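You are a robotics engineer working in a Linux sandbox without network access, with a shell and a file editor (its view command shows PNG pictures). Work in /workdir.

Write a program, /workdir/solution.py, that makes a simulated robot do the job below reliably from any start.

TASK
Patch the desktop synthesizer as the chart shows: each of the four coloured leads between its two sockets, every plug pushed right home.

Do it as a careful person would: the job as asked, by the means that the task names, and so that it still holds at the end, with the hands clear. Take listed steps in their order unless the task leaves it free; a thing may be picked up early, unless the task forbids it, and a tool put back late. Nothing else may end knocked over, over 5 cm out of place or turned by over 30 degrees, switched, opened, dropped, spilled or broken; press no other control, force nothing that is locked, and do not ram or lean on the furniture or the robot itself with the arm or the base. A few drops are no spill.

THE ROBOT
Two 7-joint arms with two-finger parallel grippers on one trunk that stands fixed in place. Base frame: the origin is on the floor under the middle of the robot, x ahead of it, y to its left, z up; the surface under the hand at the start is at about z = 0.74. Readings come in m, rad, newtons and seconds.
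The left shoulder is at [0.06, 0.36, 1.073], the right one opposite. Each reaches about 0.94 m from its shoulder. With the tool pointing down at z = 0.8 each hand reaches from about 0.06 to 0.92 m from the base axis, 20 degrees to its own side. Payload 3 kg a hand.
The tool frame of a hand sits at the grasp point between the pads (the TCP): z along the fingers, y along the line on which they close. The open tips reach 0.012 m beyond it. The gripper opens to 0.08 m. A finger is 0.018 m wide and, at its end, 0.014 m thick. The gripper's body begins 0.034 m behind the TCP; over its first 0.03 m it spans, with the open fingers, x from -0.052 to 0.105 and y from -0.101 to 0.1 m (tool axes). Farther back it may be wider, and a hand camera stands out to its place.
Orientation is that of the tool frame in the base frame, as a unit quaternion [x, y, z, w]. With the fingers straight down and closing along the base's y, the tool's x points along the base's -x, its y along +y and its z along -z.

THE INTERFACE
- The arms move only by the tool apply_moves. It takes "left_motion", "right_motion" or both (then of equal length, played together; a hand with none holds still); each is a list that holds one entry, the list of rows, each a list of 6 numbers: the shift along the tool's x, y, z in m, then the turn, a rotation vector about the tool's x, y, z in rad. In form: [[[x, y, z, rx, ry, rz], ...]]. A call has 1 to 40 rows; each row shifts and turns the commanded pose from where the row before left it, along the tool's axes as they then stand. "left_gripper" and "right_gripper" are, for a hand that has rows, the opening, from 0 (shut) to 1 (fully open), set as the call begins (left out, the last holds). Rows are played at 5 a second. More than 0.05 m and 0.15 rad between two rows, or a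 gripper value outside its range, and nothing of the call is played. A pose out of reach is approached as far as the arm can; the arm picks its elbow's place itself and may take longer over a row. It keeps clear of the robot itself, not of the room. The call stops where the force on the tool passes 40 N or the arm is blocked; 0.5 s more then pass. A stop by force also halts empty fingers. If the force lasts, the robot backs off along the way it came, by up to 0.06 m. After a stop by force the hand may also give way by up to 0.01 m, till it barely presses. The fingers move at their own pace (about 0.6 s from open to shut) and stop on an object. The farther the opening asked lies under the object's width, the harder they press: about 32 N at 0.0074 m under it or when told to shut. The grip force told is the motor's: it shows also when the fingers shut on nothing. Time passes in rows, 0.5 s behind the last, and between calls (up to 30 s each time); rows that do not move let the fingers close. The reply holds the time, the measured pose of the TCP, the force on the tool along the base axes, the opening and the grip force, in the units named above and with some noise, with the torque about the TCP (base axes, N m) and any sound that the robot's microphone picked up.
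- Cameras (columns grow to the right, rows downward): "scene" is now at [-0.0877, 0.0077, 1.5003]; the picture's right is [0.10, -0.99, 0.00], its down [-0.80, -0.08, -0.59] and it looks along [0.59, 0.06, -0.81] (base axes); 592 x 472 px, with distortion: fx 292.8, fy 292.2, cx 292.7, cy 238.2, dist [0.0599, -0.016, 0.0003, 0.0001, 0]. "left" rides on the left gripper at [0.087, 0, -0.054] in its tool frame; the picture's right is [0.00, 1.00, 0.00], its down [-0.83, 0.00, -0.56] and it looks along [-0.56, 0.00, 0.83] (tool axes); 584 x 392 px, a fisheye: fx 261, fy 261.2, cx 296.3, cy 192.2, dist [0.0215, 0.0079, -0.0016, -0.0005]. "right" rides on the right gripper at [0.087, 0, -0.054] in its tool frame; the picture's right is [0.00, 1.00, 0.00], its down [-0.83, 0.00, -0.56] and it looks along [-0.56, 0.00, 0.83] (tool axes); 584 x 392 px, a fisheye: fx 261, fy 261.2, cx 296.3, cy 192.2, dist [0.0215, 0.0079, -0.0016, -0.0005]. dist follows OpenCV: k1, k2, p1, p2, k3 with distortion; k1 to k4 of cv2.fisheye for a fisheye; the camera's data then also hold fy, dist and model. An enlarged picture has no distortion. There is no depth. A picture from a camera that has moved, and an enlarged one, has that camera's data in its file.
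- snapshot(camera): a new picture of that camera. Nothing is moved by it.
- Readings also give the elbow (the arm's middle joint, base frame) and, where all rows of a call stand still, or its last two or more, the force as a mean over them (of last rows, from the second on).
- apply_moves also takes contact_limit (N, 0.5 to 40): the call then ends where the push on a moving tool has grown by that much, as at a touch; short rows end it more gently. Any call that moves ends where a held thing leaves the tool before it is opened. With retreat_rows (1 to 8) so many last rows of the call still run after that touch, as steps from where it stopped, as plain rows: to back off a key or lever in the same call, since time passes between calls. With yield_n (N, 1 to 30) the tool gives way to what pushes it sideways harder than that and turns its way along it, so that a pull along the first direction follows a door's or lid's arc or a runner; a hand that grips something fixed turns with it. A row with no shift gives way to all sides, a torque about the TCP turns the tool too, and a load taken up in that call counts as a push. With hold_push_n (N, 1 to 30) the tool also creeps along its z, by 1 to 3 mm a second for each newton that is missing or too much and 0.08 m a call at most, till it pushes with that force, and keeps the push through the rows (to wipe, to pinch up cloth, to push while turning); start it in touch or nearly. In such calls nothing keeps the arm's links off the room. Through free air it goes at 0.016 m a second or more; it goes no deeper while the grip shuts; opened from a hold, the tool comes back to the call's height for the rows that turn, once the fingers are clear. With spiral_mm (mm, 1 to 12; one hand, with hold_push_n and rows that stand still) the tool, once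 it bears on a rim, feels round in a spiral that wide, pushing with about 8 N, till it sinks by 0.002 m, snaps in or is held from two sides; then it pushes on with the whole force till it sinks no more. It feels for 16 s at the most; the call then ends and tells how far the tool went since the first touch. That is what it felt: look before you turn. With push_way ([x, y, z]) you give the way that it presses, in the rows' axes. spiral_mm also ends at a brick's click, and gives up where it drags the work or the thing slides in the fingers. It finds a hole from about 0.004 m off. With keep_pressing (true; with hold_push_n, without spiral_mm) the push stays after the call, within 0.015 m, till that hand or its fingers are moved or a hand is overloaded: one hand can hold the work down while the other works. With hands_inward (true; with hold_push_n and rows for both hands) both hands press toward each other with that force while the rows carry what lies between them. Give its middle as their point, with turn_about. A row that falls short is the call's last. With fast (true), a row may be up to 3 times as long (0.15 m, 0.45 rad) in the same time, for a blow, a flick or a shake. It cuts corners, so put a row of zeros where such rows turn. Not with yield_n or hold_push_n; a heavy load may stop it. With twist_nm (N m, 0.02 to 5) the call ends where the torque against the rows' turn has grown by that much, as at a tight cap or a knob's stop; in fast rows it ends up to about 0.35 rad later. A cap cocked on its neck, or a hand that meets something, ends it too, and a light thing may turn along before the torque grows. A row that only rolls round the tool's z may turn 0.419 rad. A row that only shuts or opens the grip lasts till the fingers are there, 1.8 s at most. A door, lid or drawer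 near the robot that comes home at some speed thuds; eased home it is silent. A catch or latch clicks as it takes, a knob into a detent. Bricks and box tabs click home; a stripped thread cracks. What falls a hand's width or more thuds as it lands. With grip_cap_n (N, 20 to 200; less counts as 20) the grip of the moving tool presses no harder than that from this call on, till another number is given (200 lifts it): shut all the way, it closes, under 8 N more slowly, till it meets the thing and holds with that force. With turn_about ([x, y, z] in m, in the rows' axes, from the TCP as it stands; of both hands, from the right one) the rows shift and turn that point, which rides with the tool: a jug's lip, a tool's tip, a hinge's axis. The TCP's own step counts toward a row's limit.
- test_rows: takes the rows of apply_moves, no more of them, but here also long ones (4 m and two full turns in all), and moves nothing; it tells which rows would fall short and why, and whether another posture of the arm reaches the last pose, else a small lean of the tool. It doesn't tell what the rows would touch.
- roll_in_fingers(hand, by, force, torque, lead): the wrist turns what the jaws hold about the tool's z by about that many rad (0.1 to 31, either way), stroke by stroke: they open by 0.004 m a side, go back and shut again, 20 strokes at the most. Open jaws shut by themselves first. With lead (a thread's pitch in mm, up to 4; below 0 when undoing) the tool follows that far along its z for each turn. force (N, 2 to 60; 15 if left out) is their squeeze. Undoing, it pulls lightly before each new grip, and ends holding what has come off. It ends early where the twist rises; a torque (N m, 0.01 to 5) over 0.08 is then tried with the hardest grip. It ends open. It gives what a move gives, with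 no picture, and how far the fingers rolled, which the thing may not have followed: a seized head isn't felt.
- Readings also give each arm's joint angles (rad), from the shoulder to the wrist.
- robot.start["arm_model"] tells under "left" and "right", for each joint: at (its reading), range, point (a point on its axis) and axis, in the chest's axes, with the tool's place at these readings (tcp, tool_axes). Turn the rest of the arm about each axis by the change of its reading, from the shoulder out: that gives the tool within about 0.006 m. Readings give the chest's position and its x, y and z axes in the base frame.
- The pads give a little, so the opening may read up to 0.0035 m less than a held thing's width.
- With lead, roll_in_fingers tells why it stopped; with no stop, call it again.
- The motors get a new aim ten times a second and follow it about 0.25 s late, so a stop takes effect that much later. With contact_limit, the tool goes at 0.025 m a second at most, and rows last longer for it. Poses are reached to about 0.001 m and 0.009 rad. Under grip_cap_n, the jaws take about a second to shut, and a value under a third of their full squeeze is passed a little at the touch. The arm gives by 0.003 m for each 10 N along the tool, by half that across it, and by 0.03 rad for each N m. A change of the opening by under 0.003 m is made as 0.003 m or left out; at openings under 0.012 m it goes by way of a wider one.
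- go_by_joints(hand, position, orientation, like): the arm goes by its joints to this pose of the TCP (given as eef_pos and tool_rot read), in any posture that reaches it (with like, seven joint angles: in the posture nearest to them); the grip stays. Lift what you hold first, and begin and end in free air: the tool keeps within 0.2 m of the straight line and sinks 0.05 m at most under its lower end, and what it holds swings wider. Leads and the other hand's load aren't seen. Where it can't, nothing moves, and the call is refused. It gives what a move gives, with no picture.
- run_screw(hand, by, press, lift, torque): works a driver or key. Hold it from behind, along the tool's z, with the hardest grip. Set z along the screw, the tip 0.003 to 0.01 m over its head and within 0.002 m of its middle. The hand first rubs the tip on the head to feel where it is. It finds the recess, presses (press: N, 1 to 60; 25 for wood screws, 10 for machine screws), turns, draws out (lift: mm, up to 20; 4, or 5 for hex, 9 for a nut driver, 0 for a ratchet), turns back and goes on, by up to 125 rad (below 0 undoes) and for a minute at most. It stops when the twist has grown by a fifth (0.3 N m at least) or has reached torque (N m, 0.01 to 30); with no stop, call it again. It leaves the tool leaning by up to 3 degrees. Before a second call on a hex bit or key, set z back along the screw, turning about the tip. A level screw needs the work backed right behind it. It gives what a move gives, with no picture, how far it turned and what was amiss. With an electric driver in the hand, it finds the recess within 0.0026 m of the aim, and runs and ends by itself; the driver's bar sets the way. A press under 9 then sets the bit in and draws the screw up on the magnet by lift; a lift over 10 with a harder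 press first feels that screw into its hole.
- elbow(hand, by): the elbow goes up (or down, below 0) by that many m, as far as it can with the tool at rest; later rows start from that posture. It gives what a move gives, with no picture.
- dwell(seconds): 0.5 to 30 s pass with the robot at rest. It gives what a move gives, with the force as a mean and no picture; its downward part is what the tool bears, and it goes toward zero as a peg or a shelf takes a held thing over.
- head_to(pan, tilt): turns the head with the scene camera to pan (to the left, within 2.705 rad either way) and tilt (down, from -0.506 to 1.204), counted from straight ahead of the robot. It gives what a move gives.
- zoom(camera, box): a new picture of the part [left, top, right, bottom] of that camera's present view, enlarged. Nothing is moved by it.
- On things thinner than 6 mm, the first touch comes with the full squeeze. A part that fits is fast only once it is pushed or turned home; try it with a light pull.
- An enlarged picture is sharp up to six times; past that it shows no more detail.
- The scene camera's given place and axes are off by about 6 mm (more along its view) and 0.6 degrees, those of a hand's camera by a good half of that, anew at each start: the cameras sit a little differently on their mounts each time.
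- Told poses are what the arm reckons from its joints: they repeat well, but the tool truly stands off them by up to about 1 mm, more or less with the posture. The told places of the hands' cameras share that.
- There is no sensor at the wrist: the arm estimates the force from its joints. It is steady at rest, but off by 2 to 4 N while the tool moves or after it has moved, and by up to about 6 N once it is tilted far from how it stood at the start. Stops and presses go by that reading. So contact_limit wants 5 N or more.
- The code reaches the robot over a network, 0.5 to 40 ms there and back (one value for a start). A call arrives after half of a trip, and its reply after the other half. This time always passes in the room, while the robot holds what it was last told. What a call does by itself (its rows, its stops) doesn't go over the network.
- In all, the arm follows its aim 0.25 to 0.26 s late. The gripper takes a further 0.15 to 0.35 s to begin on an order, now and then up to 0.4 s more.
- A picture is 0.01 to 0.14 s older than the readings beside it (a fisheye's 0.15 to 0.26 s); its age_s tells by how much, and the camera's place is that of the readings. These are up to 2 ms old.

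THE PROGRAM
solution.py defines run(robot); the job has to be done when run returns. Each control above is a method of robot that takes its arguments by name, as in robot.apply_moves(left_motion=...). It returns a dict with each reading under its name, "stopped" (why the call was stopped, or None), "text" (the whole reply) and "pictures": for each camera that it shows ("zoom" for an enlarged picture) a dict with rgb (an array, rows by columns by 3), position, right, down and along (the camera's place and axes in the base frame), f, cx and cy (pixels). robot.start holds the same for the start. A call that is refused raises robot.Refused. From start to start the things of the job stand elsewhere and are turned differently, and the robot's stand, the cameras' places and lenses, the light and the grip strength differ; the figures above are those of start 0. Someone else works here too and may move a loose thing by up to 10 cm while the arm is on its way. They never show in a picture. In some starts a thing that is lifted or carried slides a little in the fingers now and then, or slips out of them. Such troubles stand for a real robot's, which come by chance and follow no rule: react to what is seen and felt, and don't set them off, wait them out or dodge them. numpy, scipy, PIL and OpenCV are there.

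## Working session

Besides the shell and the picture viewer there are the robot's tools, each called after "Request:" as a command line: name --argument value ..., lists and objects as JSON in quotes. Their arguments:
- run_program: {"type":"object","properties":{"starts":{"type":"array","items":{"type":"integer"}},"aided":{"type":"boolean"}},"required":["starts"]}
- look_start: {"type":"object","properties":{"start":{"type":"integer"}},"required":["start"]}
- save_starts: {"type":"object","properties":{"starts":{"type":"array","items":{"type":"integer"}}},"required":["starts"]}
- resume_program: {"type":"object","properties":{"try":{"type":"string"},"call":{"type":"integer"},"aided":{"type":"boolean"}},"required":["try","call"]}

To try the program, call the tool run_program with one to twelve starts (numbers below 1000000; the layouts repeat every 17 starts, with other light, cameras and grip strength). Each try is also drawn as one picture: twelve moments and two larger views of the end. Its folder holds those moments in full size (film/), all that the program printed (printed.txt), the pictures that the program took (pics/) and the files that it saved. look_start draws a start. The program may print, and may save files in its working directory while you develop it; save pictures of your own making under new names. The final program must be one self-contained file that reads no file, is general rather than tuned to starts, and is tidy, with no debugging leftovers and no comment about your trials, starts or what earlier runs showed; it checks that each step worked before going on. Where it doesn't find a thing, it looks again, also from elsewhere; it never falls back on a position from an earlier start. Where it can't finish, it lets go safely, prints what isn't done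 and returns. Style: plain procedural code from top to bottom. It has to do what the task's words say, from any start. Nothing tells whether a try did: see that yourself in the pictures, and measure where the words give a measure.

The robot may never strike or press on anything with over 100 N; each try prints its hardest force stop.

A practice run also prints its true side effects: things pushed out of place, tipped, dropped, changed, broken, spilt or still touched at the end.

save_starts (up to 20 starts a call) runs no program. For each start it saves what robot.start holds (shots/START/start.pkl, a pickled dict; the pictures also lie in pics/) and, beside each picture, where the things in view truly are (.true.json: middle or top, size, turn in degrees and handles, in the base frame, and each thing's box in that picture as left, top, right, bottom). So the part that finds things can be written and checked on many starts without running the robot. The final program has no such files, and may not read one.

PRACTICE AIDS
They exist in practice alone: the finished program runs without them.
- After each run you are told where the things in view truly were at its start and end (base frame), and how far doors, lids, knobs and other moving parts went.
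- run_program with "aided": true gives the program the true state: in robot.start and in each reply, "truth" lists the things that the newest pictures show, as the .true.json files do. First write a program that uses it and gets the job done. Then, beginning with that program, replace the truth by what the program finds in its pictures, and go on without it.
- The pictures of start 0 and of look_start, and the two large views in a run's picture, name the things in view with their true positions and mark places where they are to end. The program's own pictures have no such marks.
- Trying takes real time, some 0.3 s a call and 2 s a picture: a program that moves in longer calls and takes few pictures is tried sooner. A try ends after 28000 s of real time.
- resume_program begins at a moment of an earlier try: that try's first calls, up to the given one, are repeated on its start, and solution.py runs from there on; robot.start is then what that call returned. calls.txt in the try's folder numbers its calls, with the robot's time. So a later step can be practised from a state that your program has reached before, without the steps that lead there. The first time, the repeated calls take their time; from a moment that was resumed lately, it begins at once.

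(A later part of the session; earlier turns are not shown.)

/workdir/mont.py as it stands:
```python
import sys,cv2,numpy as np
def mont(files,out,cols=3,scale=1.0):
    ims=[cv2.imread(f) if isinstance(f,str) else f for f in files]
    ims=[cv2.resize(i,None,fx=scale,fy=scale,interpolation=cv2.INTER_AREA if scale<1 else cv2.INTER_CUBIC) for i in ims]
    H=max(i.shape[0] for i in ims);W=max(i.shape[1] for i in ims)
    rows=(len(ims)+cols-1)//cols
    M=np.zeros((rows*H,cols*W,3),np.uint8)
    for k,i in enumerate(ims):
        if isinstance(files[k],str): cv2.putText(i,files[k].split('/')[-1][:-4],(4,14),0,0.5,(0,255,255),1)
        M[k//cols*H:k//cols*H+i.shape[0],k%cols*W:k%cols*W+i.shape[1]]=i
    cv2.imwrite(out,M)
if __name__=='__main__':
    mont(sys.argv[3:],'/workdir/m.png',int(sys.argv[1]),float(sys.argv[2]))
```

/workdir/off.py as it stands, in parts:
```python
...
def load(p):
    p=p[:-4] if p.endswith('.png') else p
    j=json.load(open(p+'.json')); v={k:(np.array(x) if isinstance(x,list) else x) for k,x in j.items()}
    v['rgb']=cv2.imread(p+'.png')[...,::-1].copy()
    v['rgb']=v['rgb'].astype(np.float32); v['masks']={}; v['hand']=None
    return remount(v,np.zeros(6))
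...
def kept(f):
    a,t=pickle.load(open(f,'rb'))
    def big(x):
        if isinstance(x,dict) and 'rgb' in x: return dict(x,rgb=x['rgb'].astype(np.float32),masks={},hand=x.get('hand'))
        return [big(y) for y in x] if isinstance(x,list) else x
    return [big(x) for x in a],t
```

```bash
cd /workdir && cat > lg.sh <<'E'
#!/bin/bash
# lg.sh RUN : filtered log
awk '!/fit_board|match_panel/ && !(/\] standing / && $NF+0<0.3)' runs/$1/log.txt | cut -c1-190
E
chmod +x lg.sh; for s in 8 13; do echo "=== $s"; ./lg.sh 023_start$s | grep -v "^\[48\]\|^\[52\] standing"; done
```

```text
=== 8
[63] standing red [-1.996  1.504  2.5  ] 0.035 0.76
[63] standing red [-0.75   0.022 -0.25 ] -0.018 0.758
[63] standing blue [-0.5    0.004 -1.   ] 0.018 0.777
[63] standing blue [-0.781  0.021 -0.75 ] 0.018 0.82
[67] standing yellow [-1.963 -0.569  3.5  ] 0.07 0.623
[67] standing green [-2.75  1.75  5.5 ] -0.0 0.763
[67] standing green [-2.    2.75  3.  ] -0.018 0.841
[67] racks {'red': [10, 12], 'blue': [14, 16], 'yellow': [13], 'green': [15, 17]}
[74] standing red [-1.25  0.25 -1.  ] 0.018 0.973
[74] plan red OSC OUT left (0.0, 0.0, 0.018)
[88] hold [-0.5   0.   -0.25] [0. 0.] [-0.5  -0.   -0.25] 1.261
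[91] pushed True [  0.895   0.542 -31.333] [-3.9, 0.6, 30.1]
[95] standing red [ 0.   0.  -0.5] 0.053 0.957
[115] thickest yellow [-0.076 -0.196  0.747] [0.    0.    0.    0.982 0.992 0.998]
[121] standing yellow [-0.499 -0.035 -1.25 ] 0.018 0.884
[121] plan yellow ENV OUT right (0.166, 0.087, 0.018)
[136] thickest yellow [-0.086 -0.004  0.941] [0.847 0.926]
[136] hanging [-0.084 -0.005  0.938] [-0.266  0.8   -0.537] [-0.087  0.535  0.84 ] 1.068
[146] thickest yellow [-0.279  0.034  0.99 ] [0.   0.86]
[156] thickest yellow [-0.068  0.022  0.871] [0.   0.37]
[164] thickest yellow [-0.084  0.014  0.903] [0.934 0.954]
[164] hanging [-0.086  0.015  0.902] [ 0.67   0.505 -0.544] [0.514 0.213 0.831] 0.983
[175] thickest yellow [-0.057  0.05   0.904] [0.868 0.871]
[175] hanging [-0.055  0.049  0.902] [ 0.119  0.827 -0.55 ] [0.257 0.51  0.821] 0.994
[175] TROUBLE the hanging yellow plug cannot be taken
[187] hold [0.   0.75 0.  ] [5.    6.003] [0.682 0.75  0.006] 1.136
[192] pushed True [  0.958   0.638 -31.282] [-2.4, -1.7, 29.1]
[196] standing yellow [ 0.   0.  -0.5] 0.192 0.934
[203] standing blue [-0.5  -1.25 -0.75] -0.0 0.973
[203] plan blue FILTER OUT left (0.0, 0.0, 0.0)
[216] hold [-0.5   0.    0.75] [0. 0.] [-0.5   0.    0.75] 1.176
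[216] cord [1.096 7.082 0.   ] [ 0.249  0.969 -0.   ] 104
[227] hold [-0.    0.   -0.25] [0. 0.] [ 0.    0.   -0.25] 1.19
[230] pushed True [  1.429   0.007 -31.713] [-1.9, -1.8, 29.0]
[234] standing blue [ 0.   0.  -0.5] 0.088 0.895
[241] standing green [-0.82   0.498 -0.25 ] -0.0 0.955
[241] plan green LFO OUT right (0.0, 0.0, -0.0)
[254] hold [0.25 0.25 1.  ] [0. 0.] [0.25 0.25 1.  ] 1.18
[257] pushed True [  0.818   0.373 -31.944] [-3.6, -1.2, 30.1]
[261] standing green [0.   0.   0.25] 0.07 0.937
[268] standing red [ 0.259 -1.759 -0.5  ] -0.105 0.961
[268] plan red FILTER IN left (0.0, 0.0, -0.105)
[281] hold [-0.75  0.    0.75] [0. 0.] [-0.75  0.    0.75] 1.068
[284] pushed True [  0.697   0.623 -32.149] [-5.5, -1.5, 30.7]
[288] standing red [ 0.   0.  -0.5] 0.053 0.854
[295] standing blue [ 0.024 -1.023 -1.5  ] -0.768 0.899
[295] plan blue AMP IN left (0.0, 0.0, -0.768)
[308] hold [ 0.224 -0.    -0.521] [0.    0.859] [ 0.817 -0.    -0.513] 1.009
[312] pushed True [  0.981   0.292 -30.68 ] [-4.1, -0.7, 29.9]
[316] standing blue [ 0.    0.   -0.25] -0.0 0.849
[323] standing green [ 0.267  1.639 -0.5  ] 0.611 0.932
[323] plan green PITCH IN right (0.175, 0.175, 0.611)
[336] hold [ 0.668 -0.     1.127] [10.    13.867] [ 3.009 -0.     1.343] 1.096
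[340] pushed True [  0.254  -0.759 -32.008] [2.4, -2.3, 29.8]
[344] standing green [0.   0.   8.25] 3.142 0.336
[351] standing green [ 0.774 -0.187  1.5  ] 0.122 0.956
[362] standing green [ 1.026 -0.249  0.5  ] 0.105 0.97
[381] thickest yellow [0.028 0.08  0.813] [0.    0.773 0.947 0.96  0.986 0.991]
[387] standing yellow [-0.378  0.681  1.   ] 0.157 0.834
[387] plan yellow ENV OUT right (0.087, 0.087, 0.157)
[392] TROUBLE the plug slipped out of the right hand
[398] lies [(array([0.012, 0.07 , 0.809]), 80), (array([ 0.073, -0.037,  0.806]), 1)]
[439] real time 1004.059
=== 13
[52] racks {'red': [12], 'blue': [14, 16], 'yellow': [11, 13], 'green': [15, 17]}
[58] standing yellow [ 0.75  0.   -0.75] 0.018 0.937
[58] plan yellow ENV OUT right (0.262, 0.262, 0.018)
[72] hold [0.129 0.5   0.483] [15.    13.997] [-0.674  0.5    0.506] 1.192
[76] pushed True [  0.533   0.304 -30.731] [1.0, 0.0, 29.7]
[80] standing yellow [0. 0. 0.] -0.053 0.956
[100] thickest red [-0.108  0.228  0.789] [0.    0.745 0.906 0.947 0.979 0.979]
[107] standing red [-2.517  0.75  -0.5  ] -0.0 0.962
[107] plan red OSC OUT left (0.0, 0.0, -0.0)
[114] TROUBLE the lead is caught
[125] hold [-2.89   2.     7.149] [ 0.    21.772] [9.13  2.    8.349] 0.737
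[133] hold [ 8.363 -1.    -4.062] [21.772  1.576] [-4.993 -1.    -1.433] 0.761
[141] hold [-0.322  1.25  -0.024] [1.576 1.576] [-0.321  1.25  -0.033] 0.765
[141] cord [-1.976  6.865  0.   ] [ 0.237  0.971 -0.   ] 85
[152] hold [0.21  0.    0.242] [1.576 1.432] [0.107 0.    0.247] 0.81
[152] cord [-3.152  5.962  0.   ] [ 0.148  0.989 -0.   ] 79
[163] hold [ 0.171 -1.25  -0.304] [1.432 1.432] [ 0.179 -1.25  -0.3  ] 0.821
[163] cord [-3.247  5.07   0.   ] [-0.01  1.    0.  ] 79
[174] hold [ 0.25  -0.5   -0.006] [1.432 1.432] [ 0.25 -0.5   0.  ] 0.799
[174] cord [-3.285  6.19   0.   ] [ 0.022  1.    -0.   ] 79
[185] hold [-0.737  1.25   0.519] [1.432 1.432] [-0.75  1.25  0.5 ] 0.79
[185] cord [-3.479  6.313  0.   ] [-0.061  0.998  0.   ] 72
[190] pushed False [  2.228  -9.104 -15.154] [0.7, -2.4, 30.0]
[194] standing red [ 0.    0.   -4.25] -2.88 0.301
[214] thickest red [-0.148  0.316  0.759] [0.    0.905 0.933 0.979 0.989 1.   ]
[221] standing red [-0.889 -3.354 -1.5  ] -3.09 0.391
[221] TROUBLE no red plug stands where one was seen
[227] lies [(array([0.042, 0.134, 0.816]), 107), (array([-0.16 ,  0.326,  0.767]), 90)]
[233] standing blue [-0.5  0.   0.5] -0.0 0.763
[233] standing blue [ 0.75  1.   -2.5 ] -0.0 0.826
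[237] standing yellow [-0.636 -3.831  7.75 ] 0.436 0.806
[237] standing green [ 1.732 -0.517  0.25 ] -0.0 0.795
[237] standing green [0.741 0.741 1.75 ] -0.035 0.853
[244] standing red [ 0.106 -3.291 -2.5  ] -3.09 0.355
[250] stock red [] {3}
[256] standing blue [-0.25   0.491 -1.   ] -0.018 0.976
[256] plan blue FILTER OUT left (0.0, 0.0, -0.018)
[269] hold [ 0.181  0.75  -0.065] [ 0.    -0.859] [-0.405  0.75  -0.063] 1.022
[272] pushed True [  0.43   -0.796 -30.925] [-1.8, -0.2, 28.8]
[276] standing blue [ 0.   0.  -0.5] 0.105 0.845
[283] standing green [ 1.741 -0.759 -1.   ] -0.018 0.976
[283] plan green LFO OUT right (0.139, 0.087, -0.018)
[296] hold [0.044 0.25  0.498] [5.    3.997] [-0.674  0.25   0.506] 1.016
[299] pushed True [  1.266   0.014 -30.792] [-0.5, -2.5, 27.0]
[303] standing green [ 0.   0.  -0.5] 0.209 1.0
[310] standing yellow [ 1.314  0.184 -0.5  ] 0.384 0.925
[310] plan yellow CUTOFF IN right (0.0, 0.0, 0.384)
[323] hold [-0.012  0.25   0.75 ] [0.    2.865] [1.899 0.25  0.797] 0.93
[328] pushed True [  0.636   0.171 -31.63 ] [-3.7, -2.6, 30.1]
[332] standing yellow [0. 0. 0.] -0.018 0.968
[339] standing blue [-1.306 -0.135 -1.   ] -0.942 0.921
[339] plan blue AMP IN left (0.0, 0.0, -0.942)
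[352] hold [-0.5   1.5  -0.25] [0.    1.003] [ 0.187  1.5   -0.253] 0.884
[355] pushed True [  0.529   0.09  -34.037] [-2.8, 2.3, 29.9]
[359] standing blue [ 0.    0.   -0.25] -0.018 0.834
[366] standing green [ 2.049  0.35  -0.75 ] 0.663 0.926
[366] plan green PITCH IN right (0.506, 0.349, 0.663)
[379] hold [ 0.831  1.    -0.096] [20.    19.857] [0.717 1.    0.192] 0.958
[383] pushed True [ -0.285   0.719 -31.242] [-2.9, -2.4, 23.8]
[387] standing green [0. 0. 0.] 0.524 0.743
[391] home {2, 3, 4, 5, 7, 8}
[391] real time 869.803
```

```bash
cd /workdir && ./lg.sh 023_start3 | grep -v "^\[48\]\|^\[52\] standing" | sed -n '28,140p'; grep match_panel runs/023_start8/log.txt; grep fit_board runs/023_start8/log.txt | head -5
```

```text
[202] plan yellow CUTOFF IN right (0.0, 0.0, 0.401)
[215] hold [ 0.75  0.25 -0.  ] [0. 0.] [ 0.75  0.25 -0.  ] 1.006
[220] pushed True [ -0.04    0.238 -30.808] [-1.2, -0.8, 29.4]
[224] standing yellow [0.   0.   0.25] -0.053 0.853
[231] standing blue [ 1.817 -1.829 -1.   ] -0.82 0.924
[231] plan blue AMP IN left (0.0, 0.0, -0.82)
[238] TROUBLE the plug did not get to AMP IN
[246] lies [(array([0.07 , 0.015, 0.797]), 0), (array([0.031, 0.   , 0.819]), 75)]
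[256] standing green [0.799 1.676 2.   ] 0.646 0.834
[263] standing blue [1.248 0.035 0.   ] 0.07 0.794
[270] stock blue [2] {0, 2, 3, 4, 6, 7}
[276] standing green [ 1.779  1.007 -1.   ] 0.646 0.954
[276] plan green PITCH IN right (0.349, 0.349, 0.646)
[290] hold [0.492 0.25  0.242] [20.    22.865] [2.309 0.25  0.463] 1.098
[294] pushed False [ 0.246  0.217 -9.597] [1.1, -0.8, 0.7]
[304] standing green [-0.458  1.714 21.5  ] -0.384 0.828
[315] standing green [ 1.081 -0.018  0.   ] -0.436 0.953
[334] thickest blue [ 0.024 -0.016  0.825] [0.143 0.856 0.947 0.981 0.987 0.993]
[341] standing blue [ 1.006 -0.18   0.25 ] 0.088 0.65
[341] plan blue FILTER OUT left (0.0, 0.0, 0.088)
[343] TROUBLE something is in the way of the fingers
[354] standing blue [ 0.763 -0.123  0.75 ] 0.087 0.718
[354] plan blue FILTER OUT left (0.0, 0.0, 0.087)
[356] TROUBLE something is in the way of the fingers
[367] standing blue [ 1.006 -0.18   0.5  ] 0.088 0.82
[367] plan blue FILTER OUT left (0.0, 0.0, 0.088)
[369] TROUBLE something is in the way of the fingers
[374] TROUBLE the blue plug cannot be taken
[380] lies [(array([0.07 , 0.014, 0.797]), 0), (array([0.063, 0.004, 0.811]), 82)]
[397] standing blue [1.249 0.022 0.25 ] 0.087 0.793
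[404] stock blue [2] {0, 2, 3, 4, 5, 6, 7}
[424] thickest blue [ 0.06  -0.016  0.819] [0.    0.    0.    0.881 0.957 0.964]
[431] standing blue [ 0.972 -0.184  0.5  ] 0.088 0.783
[431] plan blue FILTER OUT left (0.0, 0.0, 0.088)
[433] TROUBLE something is in the way of the fingers
[444] standing blue [ 1.252 -0.052  0.25 ] 0.07 0.831
[444] plan blue FILTER OUT left (0.0, 0.0, 0.07)
[462] thickest blue [-0.105 -0.026  0.959] [0.864 0.879]
[462] hanging [-0.104 -0.029  0.963] [ 0.374  0.786 -0.492] [0.269 0.416 0.869] 0.631
[470] thickest blue [-0.117 -0.059  0.95 ] [0.914 0.929]
[470] hanging [-0.115 -0.064  0.943] [ 0.729  0.493 -0.474] [0.031 0.669 0.743] 0.993
[474] TROUBLE the fingers did not close on the plug's head
[483] thickest blue [-0.09  -0.028  0.939] [0.873 0.891]
[483] hanging [-0.09  -0.038  0.933] [ 0.774  0.351 -0.527] [0.061 0.787 0.613] 0.884
[498] hold [ 3.981 -0.25   3.936] [ 0.    -1.146] [ 3.279 -0.25   3.863] 0.522
[502] pushed False [  8.686   2.235 -23.815] [1.3, -2.1, 29.3]
[512] hold [3.613 0.5   5.675] [0. 0.] [3.613 0.5   5.675] 0.659
[516] pushed False [  0.112   0.471 -24.026] [-1.3, -0.7, 30.7]
[526] hold [4.   0.25 6.25] [ 0.    -1.003] [3.426 0.25  6.185] 0.653
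[530] pushed False [  0.136   0.755 -24.325] [-1.4, 0.2, 28.6]
[540] hold [4.   0.25 6.25] [0. 0.] [4.   0.25 6.25] 0.666
[545] pushed False [  1.549   0.695 -24.423] [0.0, -1.5, 29.9]
[555] hold [4.225 0.25  5.488] [0.    3.867] [6.475 0.25  5.849] 0.652
[559] pushed False [  0.312   0.341 -24.125] [-3.8, -2.1, 31.4]
[573] hold [-0.263 -0.5    1.676] [ 0.    -1.862] [-1.475 -0.5    1.705] 1.193
[576] pushed True [  0.377  -0.468 -30.718] [-2.2, 2.4, 28.2]
[580] standing blue [ 0.    0.   -0.25] -0.088 0.724
[587] TROUBLE the blue plug is not in AMP IN
[593] lies [(array([0.068, 0.013, 0.797]), 0), (array([-0.047,  0.016,  0.82 ]), 108)]
[610] standing blue [-0.052  0.686  0.25 ] -0.139 0.892
[617] stock blue [2] {0, 2, 3, 4, 5, 6, 7}
[637] thickest blue [-0.06   0.024  0.813] [0.743 0.908 0.935 0.989 0.995 0.995]
[644] standing blue [-0.39   0.314  0.25 ] -0.139 0.869
[644] plan blue FILTER OUT left (0.0, 0.0, -0.139)
[660] thickest blue [-0.096 -0.029  0.977] [0.973 0.973]
[660] hanging [-0.096 -0.032  0.974] [ 0.064  0.959 -0.278] [-0.37   0.281  0.886] 0.754
[668] thickest blue [-0.108 -0.05   0.977] [0.661 0.716]
[668] hanging [-0.104 -0.05   0.983] [-0.837  0.26  -0.481] [-0.546 -0.349  0.761] 0.528
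[676] thickest blue [-0.093 -0.052  0.947] [0.942 0.972]
[676] hanging [-0.092 -0.052  0.946] [-0.619 -0.574 -0.536] [-0.318 -0.441  0.839] 1.052
[686] thickest blue [-0.053 -0.057  0.945] [0.845 0.861]
[686] hanging [-0.049 -0.054  0.943] [-0.632  0.406 -0.66 ] [-0.758 -0.148  0.635] 0.775
[696] thickest blue [-0.046 -0.049  0.943] [0.896 0.904]
[696] hanging [-0.041 -0.046  0.937] [-0.841  0.07  -0.537] [-0.538  0.001  0.843] 0.759
[696] TROUBLE the hanging blue plug cannot be taken
[708] hold [-0.75 -0.25  1.  ] [0. 0.] [-0.75 -0.25  1.  ] 1.277
[711] pushed True [  0.731   0.369 -30.444] [-3.2, 2.2, 29.7]
[715] standing blue [ 0.   0.  -0.5] 0.035 0.797
[735] thickest blue [ 0.02  -0.048  0.813] [0.331 0.971 0.973 0.983 0.983 0.989]
[742] standing blue [-1.    0.75  1.  ] -0.0 0.936
[742] plan blue FILTER OUT left (0.0, 0.0, 0.0)
[757] thickest blue [-0.096 -0.028  0.978] [0.969 0.973]
[757] hanging [-0.097 -0.031  0.974] [ 0.141  0.959 -0.246] [-0.317  0.279  0.906] 0.776
[765] thickest blue [-0.096 -0.028  0.977] [0.969 0.972]
[765] hanging [-0.094 -0.028  0.975] [-0.64   0.425 -0.641] [-0.682  0.07   0.728] 0.742
[773] thickest blue [-0.093 -0.032  0.948] [0.931 0.961]
[773] hanging [-0.093 -0.033  0.946] [-0.557 -0.651 -0.516] [-0.242 -0.468  0.85 ] 0.907
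[783] thickest blue [-0.047 -0.052  0.942] [0.848 0.864]
[783] hanging [-0.047 -0.052  0.938] [-0.712  0.465 -0.527] [-0.604 -0.023  0.797] 0.782
[793] thickest blue [-0.047 -0.052  0.94 ] [0.875 0.904]
[793] hanging [-0.045 -0.052  0.938] [-0.801 -0.087 -0.592] [-0.59  -0.05   0.806] 0.757
[793] TROUBLE the hanging blue plug cannot be taken
[805] hold [0.75 0.   0.5 ] [0. 0.] [0.75 0.   0.5 ] 1.223
[807] touched 1.0
[808] eased [-0.384  0.18  -9.7  ] [-2.4, 1.4, 8.5]
[809] pushed True [ -1.091   0.288 -30.405] [-1.1, 0.7, 31.0]
[813] standing blue [0. 0. 0.] -0.123 0.976
[833] thickest blue [ 0.016 -0.056  0.813] [0.421 0.9   0.971 0.976 0.985 0.989]
[840] standing blue [-0.47   0.178  0.25 ] -0.14 0.949
[840] plan blue FILTER OUT left (0.0, 0.0, -0.14)
[855] thickest blue [-0.097 -0.029  0.978] [0.971 0.974]
[855] hanging [-0.094 -0.027  0.976] [-0.711  0.497 -0.498] [-0.53   0.087  0.844] 0.761
[863] thickest blue [-0.099 -0.041  0.962] [0.955 0.957]
[863] hanging [-0.099 -0.041  0.964] [-0.813  0.001 -0.583] [-0.462 -0.611  0.643] 0.691
[871] thickest blue [-0.099 -0.055  0.95 ] [0.932 0.972]
[871] hanging [-0.099 -0.054  0.948] [-0.505 -0.699 -0.507] [-0.278 -0.424  0.862] 0.885
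[881] thickest blue [-0.051 -0.059  0.94 ] [0.85  0.892]
[881] hanging [-0.05  -0.059  0.938] [-0.608  0.454 -0.651] [-0.751 -0.062  0.658] 0.819
[889] thickest blue [-0.108  0.068  0.921] [0.873 0.941]
[889] hanging [-0.108  0.073  0.914] [ 0.926 -0.232 -0.297] [ 0.147 -0.503  0.851] 0.665
[889] TROUBLE the hanging blue plug cannot be taken
[900] hold [ 1.768  0.    -0.02 ] [ 0.    -3.867] [-0.868  0.    -0.05 ] 1.196
[902] touched 0.303
[5] match_panel 0.903 [0.753 0.031 0.017 0.   ]
[13] match_panel 0.898 [0.726 0.042 0.022 0.   ]
[29] match_panel 0.883 [0.721 0.041 0.022 0.   ]
[45] match_panel 0.903 [0.756 0.033 0.031 0.   ]
[48] match_panel 0.9 [0.726 0.039 0.019 0.   ]
[401] match_panel 0.851 [0.756 0.034 0.046 0.   ]
[404] match_panel 0.869 [0.729 0.039 0.034 0.   ]
[420] match_panel 0.852 [0.755 0.033 0.052 0.   ]
[423] match_panel 0.863 [0.731 0.041 0.04  0.   ]
[439] match_panel 0.852 [0.755 0.033 0.052 0.   ]
[25] fit_board left [10, 10, 9, 10, 10] [ 1.271 -3.965 -5.788  0.467 -3.229  1.978 -2.042  1.777  1.446 -0.219] 0.521
[41] fit_board right [10, 10, 9, 10, 10] [ 4.685 -2.708 -7.72   0.32  -1.24   1.974  2.602 -3.208 -2.935  6.005] 0.438
[60] fit_board left [10, 10, 9, 10, 10] [ 1.301 -0.854 -3.315  0.184 -3.199  2.029 -1.802  2.253  0.466  0.688] 0.401
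[83] fit_board None [8] [-0.339  0.706  0.321 -0.001] 0.498
[182] fit_board None [8] [-1.176  0.65  -1.358 -0.001] 0.443
```

```bash
cd /workdir && sed -n '121,192p;385,394p' runs/023_start8/trace.txt | cut -c1-250
```

```text
121 zoom
122 right n=7 {'right_gripper': 0.42500000000000004} -> t=173.8 [0.6209, -0.2364, 0.8335] F=[1.6, -0.5, 1.5] T=[-0.08, 0.17, 0.13] gap=0.034 q=[0.279, 0.435, -0.058, 2.187, 0.01, 0.442, 0.202]  
123 right n=4 {'contact_limit': 10} -> t=175.6 [0.6198, -0.236, 0.8027] F=[1.3, 0.0, 1.0] T=[-0.07, 0.25, 0.11] gap=0.034 q=[0.279, 0.504, -0.054, 2.182, 0.012, 0.368, 0.204]  
124 right n=4 {'right_gripper': 0.0} -> t=177.3 [0.6198, -0.236, 0.8027] F=[1.1, 0.1, 1.2] T=[-0.07, 0.25, 0.12] gap=0.0144 q=[0.278, 0.504, -0.054, 2.183, 0.012, 0.368, 0.204]  
125 right n=4 {} -> t=178.6 [0.62, -0.2357, 0.8486] F=[0.4, 0.1, -1.3] T=[-0.09, 0.16, 0.03] gap=0.0144 q=[0.283, 0.396, -0.061, 2.199, 0.003, 0.459, 0.209]  
126 right n=5 {} -> t=180.1 [0.6198, -0.2355, 0.93] F=[-0.1, 0.0, -0.8] T=[-0.08, -0.03, 0.05] gap=0.0144 q=[0.288, 0.229, -0.066, 2.19, -0.01, 0.637, 0.216]  
127 right n=6 {} -> t=181.8 [0.6046, -0.16, 1.0007] F=[0.1, -1.8, -0.5] T=[0.02, 0.0, 0.13] gap=0.0144 q=[0.353, 0.045, 0.002, 2.381, 0.03, 0.265, 0.307]  
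128 right n=10 {'contact_limit': 12} -> t=195.5 [0.6042, -0.1589, 1.3305] F=[1.3, -0.2, -2.2] T=[-0.18, 0.1, -0.08] gap=0.0144 q=[0.33, -0.173, 0.021, 1.747, 0.007, 1.121, 0.335]  
129 right n=13 {} -> t=198.7 [0.5584, 0.0269, 1.3296] F=[1.7, -1.1, 0.3] T=[0.07, 0.27, 0.0] gap=0.0144 q=[0.454, -0.012, 0.204, 1.569, 0.002, 1.134, 0.611]  
130 dwell
131 left n=12 {'left_gripper': 1.0} -> t=212.1 [0.4484, 0.0342, 1.0583] F=[1.1, -1.4, -0.6] T=[0.16, 0.07, 0.0] gap=0.0799 q=[0.098, -0.297, 0.644, 2.485, -0.225, 0.567, 0.906]  
132 dwell
133 zoom
134 left n=9 {'left_gripper': 1.0} -> t=215.5 [0.5384, 0.1922, 1.0606] F=[0.0, -3.2, 1.3] T=[0.19, 0.02, 0.08] gap=0.0799 q=[0.548, -0.246, -0.255, 2.473, 0.417, 0.604, -1.045]  
135 dwell
136 zoom
137 right n=39 {} -> t=221.3 [0.5819, 0.0335, 1.3255] F=[-0.4, 2.5, -0.9] T=[-0.29, 0.17, 0.05] gap=0.0144 q=[0.469, 0.66, 0.251, 0.445, 0.101, 2.012, -0.41]  
138 right n=29 {} -> t=222.1 [0.5819, 0.0336, 1.3248] F=[-0.1, 1.3, -0.1] T=[-0.15, 0.22, 0.05] gap=0.0144 q=[0.475, 0.681, 0.255, 0.408, 0.094, 2.028, -0.417]  
139 right n=29 {} -> t=222.9 [0.5817, 0.0329, 1.3247] F=[0.4, -0.2, 0.3] T=[-0.07, 0.25, 0.09] gap=0.0144 q=[0.473, 0.677, 0.257, 0.414, 0.094, 2.028, -0.426]  
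140 dwell
141 left n=8 {'left_gripper': 1.0} -> t=235.7 [0.3353, 0.0092, 1.0628] F=[0.7, -1.2, 1.1] T=[0.09, 0.14, -0.02] gap=0.0799 q=[0.244, -0.578, 0.744, 2.656, 0.115, 0.602, 0.688]  
142 dwell
143 zoom
144 left n=9 {'left_gripper': 1.0} -> t=239.1 [0.4541, 0.1498, 1.0623] F=[-1.0, -4.4, 0.2] T=[0.41, -0.19, 0.15] gap=0.0799 q=[0.723, -0.45, -0.298, 2.651, 0.325, 0.618, -1.005]  
145 dwell
146 zoom
147 right n=32 {} -> t=241.0 [0.5818, 0.0331, 1.3239] F=[-0.2, 0.2, 0.1] T=[-0.06, 0.15, 0.05] gap=0.0144 q=[0.473, 0.665, 0.255, 0.438, 0.091, 2.021, -0.443]  
148 right n=32 {} -> t=241.8 [0.5804, 0.0322, 1.3228] F=[0.0, 0.4, 0.6] T=[-0.14, 0.17, 0.0] gap=0.0144 q=[0.48, 0.689, 0.255, 0.393, 0.086, 2.046, -0.45]  
149 right n=32 {} -> t=242.5 [0.5806, 0.0321, 1.322] F=[0.1, 0.3, -0.8] T=[-0.13, 0.16, 0.12] gap=0.0144 q=[0.463, 0.644, 0.262, 0.48, 0.091, 2.009, -0.471]  
150 dwell
151 left n=9 {'left_gripper': 1.0} -> t=255.3 [0.3779, -0.016, 1.0609] F=[0.7, -1.7, -0.6] T=[0.06, 0.07, -0.02] gap=0.0799 q=[0.173, -0.384, 0.747, 2.525, -0.086, 0.572, 0.806]  
152 dwell
153 zoom
154 left n=9 {'left_gripper': 1.0} -> t=258.7 [0.4937, 0.1243, 1.0613] F=[0.6, -1.9, 0.9] T=[0.24, -0.04, -0.03] gap=0.0799 q=[0.665, -0.286, -0.215, 2.513, 0.426, 0.609, -1.056]  
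155 dwell
156 zoom
157 right n=23 {} -> t=265.1 [0.602, 0.1075, 1.3216] F=[-0.7, 0.2, -0.8] T=[-0.03, 0.08, 0.04] gap=0.0144 q=[0.641, 0.3, 0.093, 1.176, -0.028, 1.215, 1.885]  
158 dwell
159 left n=10 {'left_gripper': 1.0} -> t=278.2 [0.4469, 0.0341, 1.0609] F=[0.5, -1.0, -0.4] T=[0.09, -0.02, -0.05] gap=0.0799 q=[0.115, -0.302, 0.628, 2.487, -0.225, 0.574, 0.901]  
160 dwell
161 zoom
162 left n=9 {'left_gripper': 1.0} -> t=281.6 [0.5361, 0.1923, 1.0596] F=[-0.8, -5.1, 2.5] T=[0.41, -0.07, 0.18] gap=0.0799 q=[0.574, -0.253, -0.281, 2.484, 0.412, 0.597, -1.033]  
163 dwell
164 zoom
165 right n=40 {} -> t=286.8 [0.6073, 0.1014, 1.3241] F=[1.4, -0.4, -0.4] T=[0.04, 0.19, 0.16] gap=0.0144 q=[0.501, 0.646, 0.234, 0.565, 0.202, 1.696, 1.121]  
166 right n=7 {} -> t=287.6 [0.6065, 0.0999, 1.3253] F=[0.3, 0.9, -1.3] T=[-0.1, 0.08, 0.17] gap=0.0144 q=[0.503, 0.691, 0.257, 0.482, 0.176, 1.74, 1.117]  
167 right n=40 {} -> t=288.3 [0.6066, 0.1002, 1.3249] F=[0.9, 1.8, 0.5] T=[-0.27, 0.11, 0.19] gap=0.0144 q=[0.51, 0.71, 0.255, 0.443, 0.173, 1.758, 1.121]  
168 right n=40 {} -> t=289.0 [0.6059, 0.1002, 1.3239] F=[-1.2, 0.8, 0.9] T=[-0.15, -0.12, 0.15] gap=0.0144 q=[0.508, 0.707, 0.258, 0.454, 0.175, 1.754, 1.112]  
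169 dwell
170 left n=8 {'left_gripper': 1.0} -> t=301.6 [0.3805, 0.0534, 1.0338] F=[1.3, -0.9, -1.5] T=[0.14, -0.03, -0.04] gap=0.0799 q=[0.129, -0.513, 0.73, 2.704, 0.03, 0.511, 0.768]  
171 dwell
172 zoom
173 left n=9 {'left_gripper': 1.0} -> t=305.1 [0.4773, 0.2088, 1.0342] F=[1.3, -2.2, 0.8] T=[0.13, 0.07, 0.01] gap=0.0799 q=[0.705, -0.429, -0.426, 2.7, 0.295, 0.52, -1.012]  
174 dwell
175 zoom
176 left n=7 {'left_gripper': 0.42500000000000004} -> t=310.0 [0.4773, 0.208, 1.0804] F=[0.9, -2.9, 0.4] T=[0.24, -0.02, 0.0] gap=0.0344 q=[0.649, -0.503, -0.368, 2.641, 0.229, 0.649, -0.925]  
177 left n=14 {} -> t=313.3 [0.4994, 0.4504, 1.0504] F=[-0.9, -4.0, 1.5] T=[0.36, -0.13, 0.07] gap=0.0344 q=[0.087, -0.279, -0.279, 2.419, -0.093, 1.0, -0.124]  
178 right n=27 {} -> t=316.0 [0.6843, 0.1092, 1.1245] F=[-0.5, 1.7, 1.3] T=[-0.3, 0.06, 0.13] gap=0.0144 q=[0.522, 0.981, 0.246, 0.454, -0.009, 1.63, 0.73]  
179 right n=12 {} -> t=319.1 [0.7845, -0.0033, 0.8836] F=[0.7, -0.9, 0.3] T=[0.0, 0.08, 0.11] gap=0.0144 q=[0.372, 1.073, 0.176, 0.895, -0.192, 1.103, 0.251]  
180 right n=2 {'contact_limit': 10} -> t=320.5 [0.7843, -0.0013, 0.8637] F=[0.0, -0.9, 0.6] T=[-0.01, -0.04, 0.05] gap=0.0144 q=[0.375, 1.098, 0.169, 0.904, -0.195, 1.063, 0.258]  
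181 dwell
182 snapshot
183 left n=15 {'left_gripper': 0.75} -> t=325.2 [0.7119, 0.153, 0.9281] F=[1.9, -3.9, 0.5] T=[0.24, 0.08, -0.03] gap=0.0603 q=[0.209, 0.468, 0.061, 1.899, 0.852, 0.553, -1.569]  
184 dwell
185 zoom
186 dwell
187 zoom
188 right n=1 {'contact_limit': 10} -> t=328.7 [0.7835, -0.002, 0.8559] F=[1.6, 1.0, 1.8] T=[-0.22, 0.34, 0.13] gap=0.0144 q=[0.37, 1.086, 0.169, 0.953, -0.197, 1.011, 0.262]  
189 right n=1 {'contact_limit': 10} -> t=329.5 [0.7835, -0.002, 0.854] F=[0.3, -0.8, 2.9] T=[-0.04, 0.19, 0.14] gap=0.0144 q=[0.372, 1.098, 0.171, 0.932, -0.194, 1.028, 0.258]  
190 right n=1 {'contact_limit': 10} -> t=330.2 [0.7834, -0.0013, 0.8553] F=[0.5, -0.2, 0.6] T=[-0.01, 0.18, 0.13] gap=0.0144 q=[0.377, 1.094, 0.166, 0.935, -0.201, 1.025, 0.265]  
191 right n=8 {'contact_limit': 7} -> t=332.3 [0.7838, -0.0021, 0.8414] F=[-0.7, 2.9, 1.7] T=[0.03, 0.16, 0.14] gap=0.0144 q=[0.372, 1.112, 0.169, 0.942, -0.197, 0.993, 0.26]  
192 right n=14 {'hold_push_n': 30, 'push_way': [0.1073120978346191, -0.003173825439600821, 0.9942203178825164], 'yield_n': 3} -> t=335.6 [0.7834, -0.0017, 0.8197] F=[-2.4, -1.7, 29.1] T=[0.06, 0.12, 0.19] gap=0.0148 q=[0.374, 1.136, 0.161, 0.962, -0.
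385 right n=10 {'right_gripper': 0.75} -> t=638.7 [0.7589, -0.0142, 0.8774] F=[-0.8, 0.9, 0.7] T=[-0.09, 0.13, -0.06] gap=0.0599 q=[0.827, 1.121, -0.696, 0.991, 0.661, 1.225, 0.656]  
386 dwell
387 zoom
388 right n=8 {'right_gripper': 0.42500000000000004} -> t=642.8 [0.7832, -0.0003, 0.8517] F=[0.4, -1.8, 2.0] T=[0.05, 0.12, -0.03] gap=0.034 q=[0.747, 1.204, -0.593, 0.86, 0.578, 1.126, 0.129]  
389 right n=4 {'contact_limit': 10} -> t=644.5 [0.7837, -0.0012, 0.8232] F=[0.0, -0.1, 3.4] T=[-0.03, 0.15, 0.09] gap=0.034 q=[0.733, 1.248, -0.571, 0.846, 0.581, 1.089, 0.122]  
390 right n=1 {'contact_limit': 10} -> t=645.2 [0.7834, -0.0009, 0.8228] F=[0.1, 0.1, 3.6] T=[-0.03, 0.14, 0.09] gap=0.034 q=[0.742, 1.239, -0.572, 0.869, 0.585, 1.068, 0.117]  
391 right n=4 {'right_gripper': 0.0} -> t=646.9 [0.7835, -0.0012, 0.8219] F=[0.4, -1.7, 2.7] T=[-0.25, 0.17, 0.08] gap=0.0148 q=[0.742, 1.243, -0.574, 0.866, 0.583, 1.07, 0.127]  
392 right n=3 {} -> t=648.4 [0.7837, 0.0007, 0.8685] F=[-0.9, 0.1, -0.9] T=[-0.21, 0.09, 0.11] gap=0.0 q=[0.77, 1.18, -0.628, 0.881, 0.602, 1.133, 0.119]  stopped in row 3 (right hand): the held thing left the tool; the commanded pose is now the meas
393 left n=7 {'left_gripper': 0.42500000000000004} -> t=650.3 [0.4985, 0.4501, 1.0953] F=[-2.2, -3.0, 1.7] T=[0.2, -0.26, 0.12] gap=0.0337 q=[1.131, -0.843, -1.089, 2.295, -0.731, 1.384, 0.393]  
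394 left n=3 {} -> t=651.4 [0.5002, 0.4504, 1.0502] F=[-0.9, -3.3, 1.7] T=[0.33, -0.17, 0.09] gap=0.0337 q=[1.152, -0.827, -1.178, 2.363, -0.789, 1.286, 0.403]  
```

```bash
cd /workdir && cat off.py show.py; ls runs/023_start3 | grep -c hanging; ls runs/023_start8
```

```text
# offline helpers
import json,cv2,numpy as np,pickle,glob,os,sys
import solution as S
from solution import *
def load(p):
    p=p[:-4] if p.endswith('.png') else p
    j=json.load(open(p+'.json')); v={k:(np.array(x) if isinstance(x,list) else x) for k,x in j.items()}
    v['rgb']=cv2.imread(p+'.png')[...,::-1].copy()
    v['rgb']=v['rgb'].astype(np.float32); v['masks']={}; v['hand']=None
    return remount(v,np.zeros(6))
def save(p,rgb): cv2.imwrite(p,np.ascontiguousarray(rgb[...,::-1]))
def states(folder):
    f=open(folder+'/state.pkl','rb'); out={}
    try:
        while True: n,s=pickle.load(f); out[n]=s
    except EOFError: return out
def kept(f):
    a,t=pickle.load(open(f,'rb'))
    def big(x):
        if isinstance(x,dict) and 'rgb' in x: return dict(x,rgb=x['rgb'].astype(np.float32),masks={},hand=x.get('hand'))
        return [big(y) for y in x] if isinstance(x,list) else x
    return [big(x) for x in a],t
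# show.py run tag cols scale [sel]
from off import *
from mont import mont
run,tag,cols,scale=sys.argv[1],sys.argv[2],int(sys.argv[3]),float(sys.argv[4])
fs=sorted(sum([glob.glob(f'runs/{r}/k*_{t}.pkl') for r in run.split(',') for t in tag.split(',')],[]))
if len(sys.argv)>5: fs=eval(f'fs[{sys.argv[5]}]')
ims=[]
for f in fs:
    a,truth=pickle.load(open(f,'rb'))
    v=a[0]; im=v['rgb'].copy()
    if f.endswith('_grip.pkl'):
        p,r=a[2],a[3]
        pts,_=plug_outline(p,r,v['eye'])
        for q in project(v,np.vstack([pts[::2],[[0,0,PLUG_L]]])@r.T+p): cv2.circle(im,tuple(int(x) for x in q),1,(255,255,255),-1)
    im=im[...,::-1].copy(); cv2.putText(im,f.split('/')[1][:3]+f.split('start')[1][:-4],(4,24),0,0.8,(0,255,255),2); ims.append(im)
mont(ims,'m.png',cols,scale)
33
calls.txt
film
film.png
k063_rack.pkl
k067_rack.pkl
k074_hole.pkl
k088_side.pkl
k095_seated.pkl
k115_lying.pkl
k121_hole.pkl
k136_hanging.pkl
k146_hanging.pkl
k156_hanging.pkl
k164_hanging.pkl
k175_hanging.pkl
k187_side.pkl
k196_seated.pkl
k203_hole.pkl
k216_side.pkl
k227_side.pkl
k234_seated.pkl
k241_hole.pkl
k254_side.pkl
k261_seated.pkl
k268_hole.pkl
k281_side.pkl
k288_seated.pkl
k295_hole.pkl
k308_side.pkl
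k316_seated.pkl
k323_hole.pkl
k336_side.pkl
k344_seated.pkl
k351_hole.pkl
k362_hole.pkl
k381_lying.pkl
k387_hole.pkl
k398_top.pkl
log.txt
pics
printed.txt
solution.py
state.pkl
trace.txt
```

```bash
cd /workdir && cat > show.py <<'E'
# show.py run tags cols scale [sel]
from off import *
from mont import mont
run,tag,cols,scale=sys.argv[1],sys.argv[2],int(sys.argv[3]),float(sys.argv[4])
fs=sorted(sum([glob.glob(f'runs/{r}/k*_{t}.pkl') for r in run.split(',') for t in tag.split(',')],[]))
if len(sys.argv)>5: fs=eval(f'fs[{sys.argv[5]}]')
ims=[]
for f in fs:
    a,truth=pickle.load(open(f,'rb'))
    vs=[]
    for x in a:
        for y in (x if isinstance(x,list) else [x]):
            if isinstance(y,dict) and 'rgb' in y: vs.append(y)
    for v in vs:
        im=v['rgb'][...,::-1].copy(); cv2.putText(im,f.split('/')[1][:3]+f.split('start')[1][:-4],(4,24),0,0.8,(0,255,255),2); ims.append(im)
mont(ims,'m.png',cols,scale)
E
python3 show.py 023_start3,023_start8 hanging 6 0.4 "0:7]+fs[-5:" ; python3 - <<'E'
from off import *
for f in sorted(glob.glob('/workdir/runs/023_start3/k*_hanging.pkl'))[:8]:
    a,t=kept(f); print(f[-16:], a[0][0]['rgb'].shape, [ (x['centre'],x.get('tilt'),x.get('turn')) for x in t if x['name']=='blue angled plug'])
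print(t[0])
E
```

```text
1170_hanging.pkl (584, 584, 3) [([0.58, 0.028, 1.312], 25, None), ([0.646, 0.03, 0.967], 109, None)]
1180_hanging.pkl (584, 584, 3) [([0.644, 0.032, 1.287], 13, None), ([0.628, 0.089, 0.916], 109, None)]
1190_hanging.pkl (584, 584, 3) [([0.642, 0.034, 1.288], 13, None), ([0.628, 0.089, 0.916], 109, None)]
1200_hanging.pkl (584, 584, 3) [([0.64, 0.033, 1.288], 18, None), ([0.635, 0.094, 0.919], 109, None)]
1210_hanging.pkl (584, 584, 3) [([0.634, 0.042, 1.29], 14, None), ([0.635, 0.094, 0.919], 109, None)]
1281_hanging.pkl (584, 584, 3) [([0.579, 0.028, 1.311], 26, None), ([0.643, 0.045, 0.968], 109, None)]
1291_hanging.pkl (584, 584, 3) [([0.65, 0.029, 1.286], 11, None), ([0.618, 0.081, 0.92], 109, None)]
1301_hanging.pkl (584, 584, 3) [([0.65, 0.029, 1.286], 12, None), ([0.618, 0.081, 0.92], 109, None)]
{'name': 'red angled lead', 'centre': [0.792, 0.195, 0.835], 'corners': [[0.772, 0.112, 0.811], [0.838, 0.228, 0.811], [0.768, 0.24, 0.877], [0.747, 0.107, 0.813]], 'top_z': 0.882}
```

View /workdir/m.png

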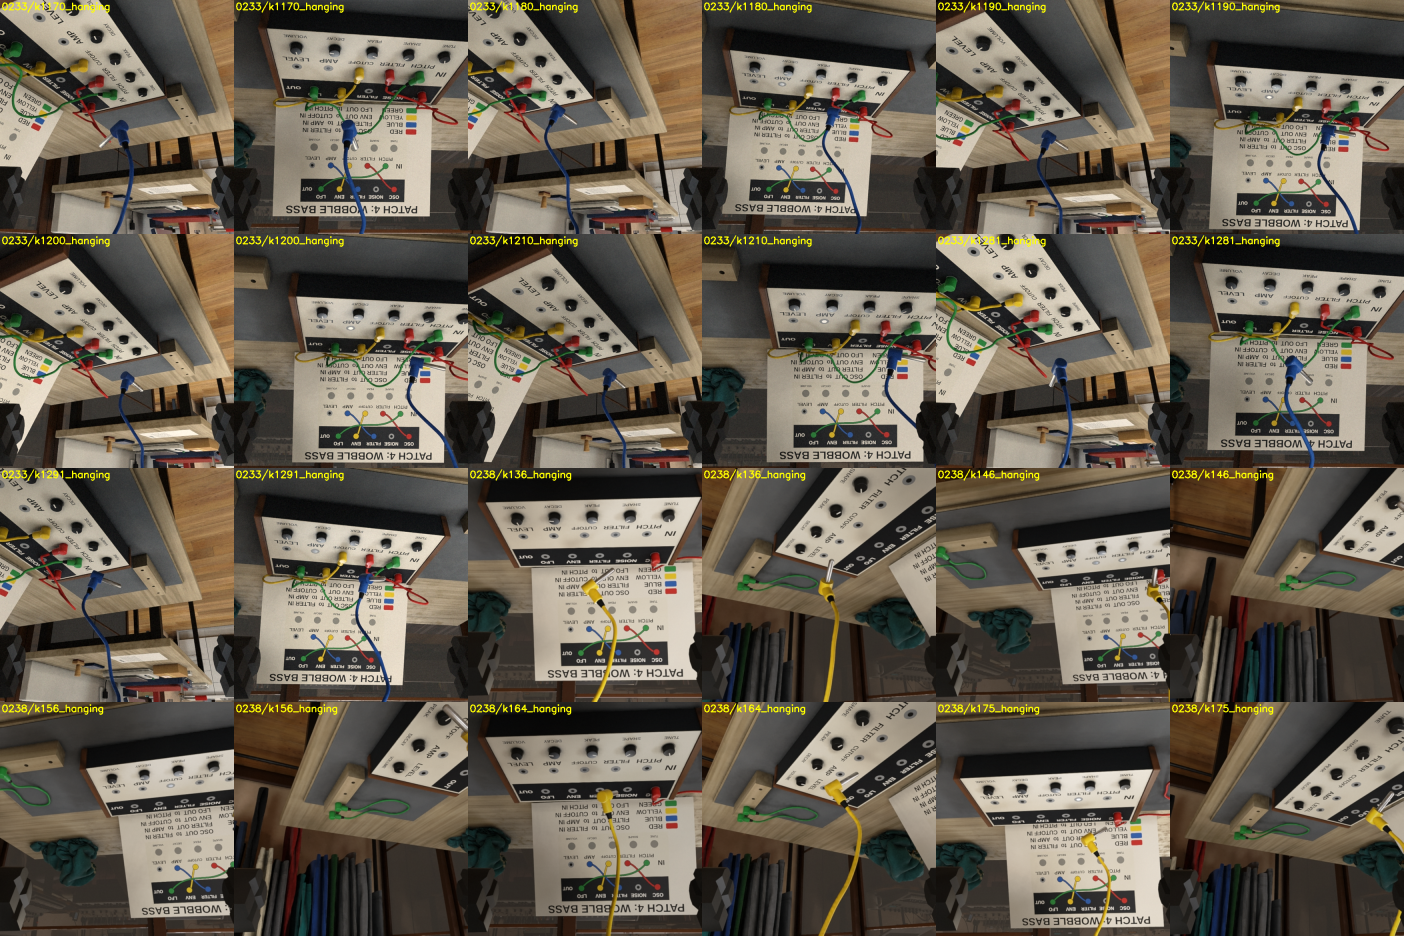

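```bash
cd /workdir && sed -n '232,246p;290,296p' runs/023_start3/trace.txt | cut -c1-330; python3 show.py 023_start3 side 6 0.4 "7:12"; grep -n "" runs/023_start3/calls.txt | sed -n '236,239p' | cut -c1-300
```

```text
232 left n=6 {'left_gripper': 0.42500000000000004} -> t=360.1 [0.6224, 0.3848, 0.832] F=[-1.6, -1.3, 0.6] T=[0.1, -0.39, 0.2] gap=0.0343 q=[2.203, -0.681, -2.251, 2.114, -0.81, 0.74, -0.337]  
233 left n=4 {'contact_limit': 10} -> t=361.8 [0.6229, 0.3847, 0.8029] F=[-1.0, 0.9, 1.7] T=[-0.08, -0.36, 0.24] gap=0.0343 q=[2.244, -0.738, -2.311, 2.098, -0.88, 0.695, -0.295]  
234 left n=4 {'left_gripper': 0.0} -> t=363.8 [0.6227, 0.3845, 0.8029] F=[-1.8, 1.0, 0.0] T=[-0.16, -0.38, 0.28] gap=0.0145 q=[2.244, -0.738, -2.311, 2.098, -0.88, 0.696, -0.295]  
235 left n=4 {} -> t=365.1 [0.6231, 0.3849, 0.8484] F=[0.0, 1.6, -0.6] T=[-0.19, -0.25, 0.01] gap=0.0147 q=[2.176, -0.648, -2.22, 2.124, -0.777, 0.749, -0.356]  
236 left n=23 {} -> t=369.9 [0.7504, 0.0594, 0.8825] F=[-1.1, 0.1, 0.5] T=[0.0, -0.44, 0.15] gap=0.0147 q=[2.857, -1.496, -1.63, 1.168, -1.482, 1.548, 0.873]  
237 left n=3 {} -> t=370.6 [0.7486, 0.0557, 0.8822] F=[0.2, 0.0, -0.5] T=[0.1, -0.22, -0.02] gap=0.0147 q=[2.859, -1.52, -1.597, 1.169, -1.517, 1.567, 0.89]  
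238 left n=3 {} -> t=371.4 [0.7475, 0.0539, 0.8819] F=[-0.5, 0.6, -1.2] T=[0.07, -0.13, 0.14] gap=0.0147 q=[2.862, -1.52, -1.599, 1.169, -1.517, 1.567, 0.892]  
239 left n=5 {'contact_limit': 7} -> t=373.6 [0.7464, 0.0539, 0.8511] F=[2.4, -0.4, 1.4] T=[0.13, 0.12, 0.15] gap=0.0147 q=[2.857, -1.564, -1.616, 1.178, -1.548, 1.534, 0.895]  stopped in row 2 (left hand): the force on the tool changed by as much as was asked; the commanded pose now li
240 left n=7 {'left_gripper': 0.42500000000000004} -> t=375.7 [0.747, 0.0539, 0.8966] F=[0.3, 1.1, 0.0] T=[-0.07, -0.12, 0.02] gap=0.0337 q=[2.862, -1.501, -1.588, 1.169, -1.503, 1.585, 0.892]  
241 left n=15 {} -> t=376.5 [0.7469, 0.055, 0.9104] F=[-0.1, 0.3, 0.9] T=[0.0, -0.04, 0.07] gap=0.0337 q=[2.861, -1.461, -1.607, 1.169, -1.457, 1.583, 0.888]  
242 left n=14 {} -> t=380.6 [0.5013, 0.4502, 1.0483] F=[-0.6, 0.3, 0.5] T=[-0.02, -0.19, 0.2] gap=0.0337 q=[1.442, -1.438, -1.162, 2.306, -1.189, 1.773, 0.674]  
243 right n=7 {'right_gripper': 0.42500000000000004} -> t=382.5 [0.4997, -0.4491, 1.0986] F=[0.3, -0.6, 0.0] T=[0.12, 0.02, -0.1] gap=0.0337 q=[1.943, 0.531, -2.257, 2.323, 0.429, 1.204, -0.548]  
244 right n=3 {} -> t=383.7 [0.4999, -0.4499, 1.0496] F=[-0.4, 0.6, 0.7] T=[-0.02, -0.07, 0.03] gap=0.0337 q=[1.93, 0.469, -2.196, 2.407, 0.428, 1.065, -0.536]  
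245 dwell
246 zoom
290 zoom
291 right n=1 {'contact_limit': 10} -> t=464.4 [0.7158, 0.1604, 0.856] F=[1.2, -0.1, 0.2] T=[0.06, 0.08, -0.01] gap=0.0143 q=[1.148, 1.3, -0.871, 0.953, 0.684, 0.864, 0.546]  
292 right n=1 {'contact_limit': 10} -> t=465.2 [0.7148, 0.1612, 0.8542] F=[1.4, -1.2, 0.0] T=[0.16, 0.11, 0.08] gap=0.0143 q=[1.159, 1.295, -0.866, 0.977, 0.691, 0.836, 0.532]  
293 right n=1 {'contact_limit': 10} -> t=465.9 [0.7156, 0.1602, 0.8547] F=[0.4, -1.6, -0.7] T=[0.18, 0.03, 0.07] gap=0.0143 q=[1.15, 1.295, -0.862, 0.969, 0.689, 0.848, 0.531]  
294 right n=7 {'contact_limit': 7} -> t=467.9 [0.7158, 0.1609, 0.8415] F=[1.1, -0.8, 0.7] T=[0.06, -0.03, 0.04] gap=0.0143 q=[1.141, 1.318, -0.853, 0.953, 0.689, 0.834, 0.539]  
295 right n=7 {'right_gripper': 0.42500000000000004} -> t=469.8 [0.7154, 0.1617, 0.8873] F=[0.9, -1.4, -1.0] T=[0.15, 0.02, -0.01] gap=0.0343 q=[1.159, 1.243, -0.869, 0.979, 0.66, 0.887, 0.541]  
296 dwell
236:236 369.9 s apply_moves
237:237 370.6 s apply_moves
238:238 371.4 s apply_moves
239:239 373.6 s apply_moves
```

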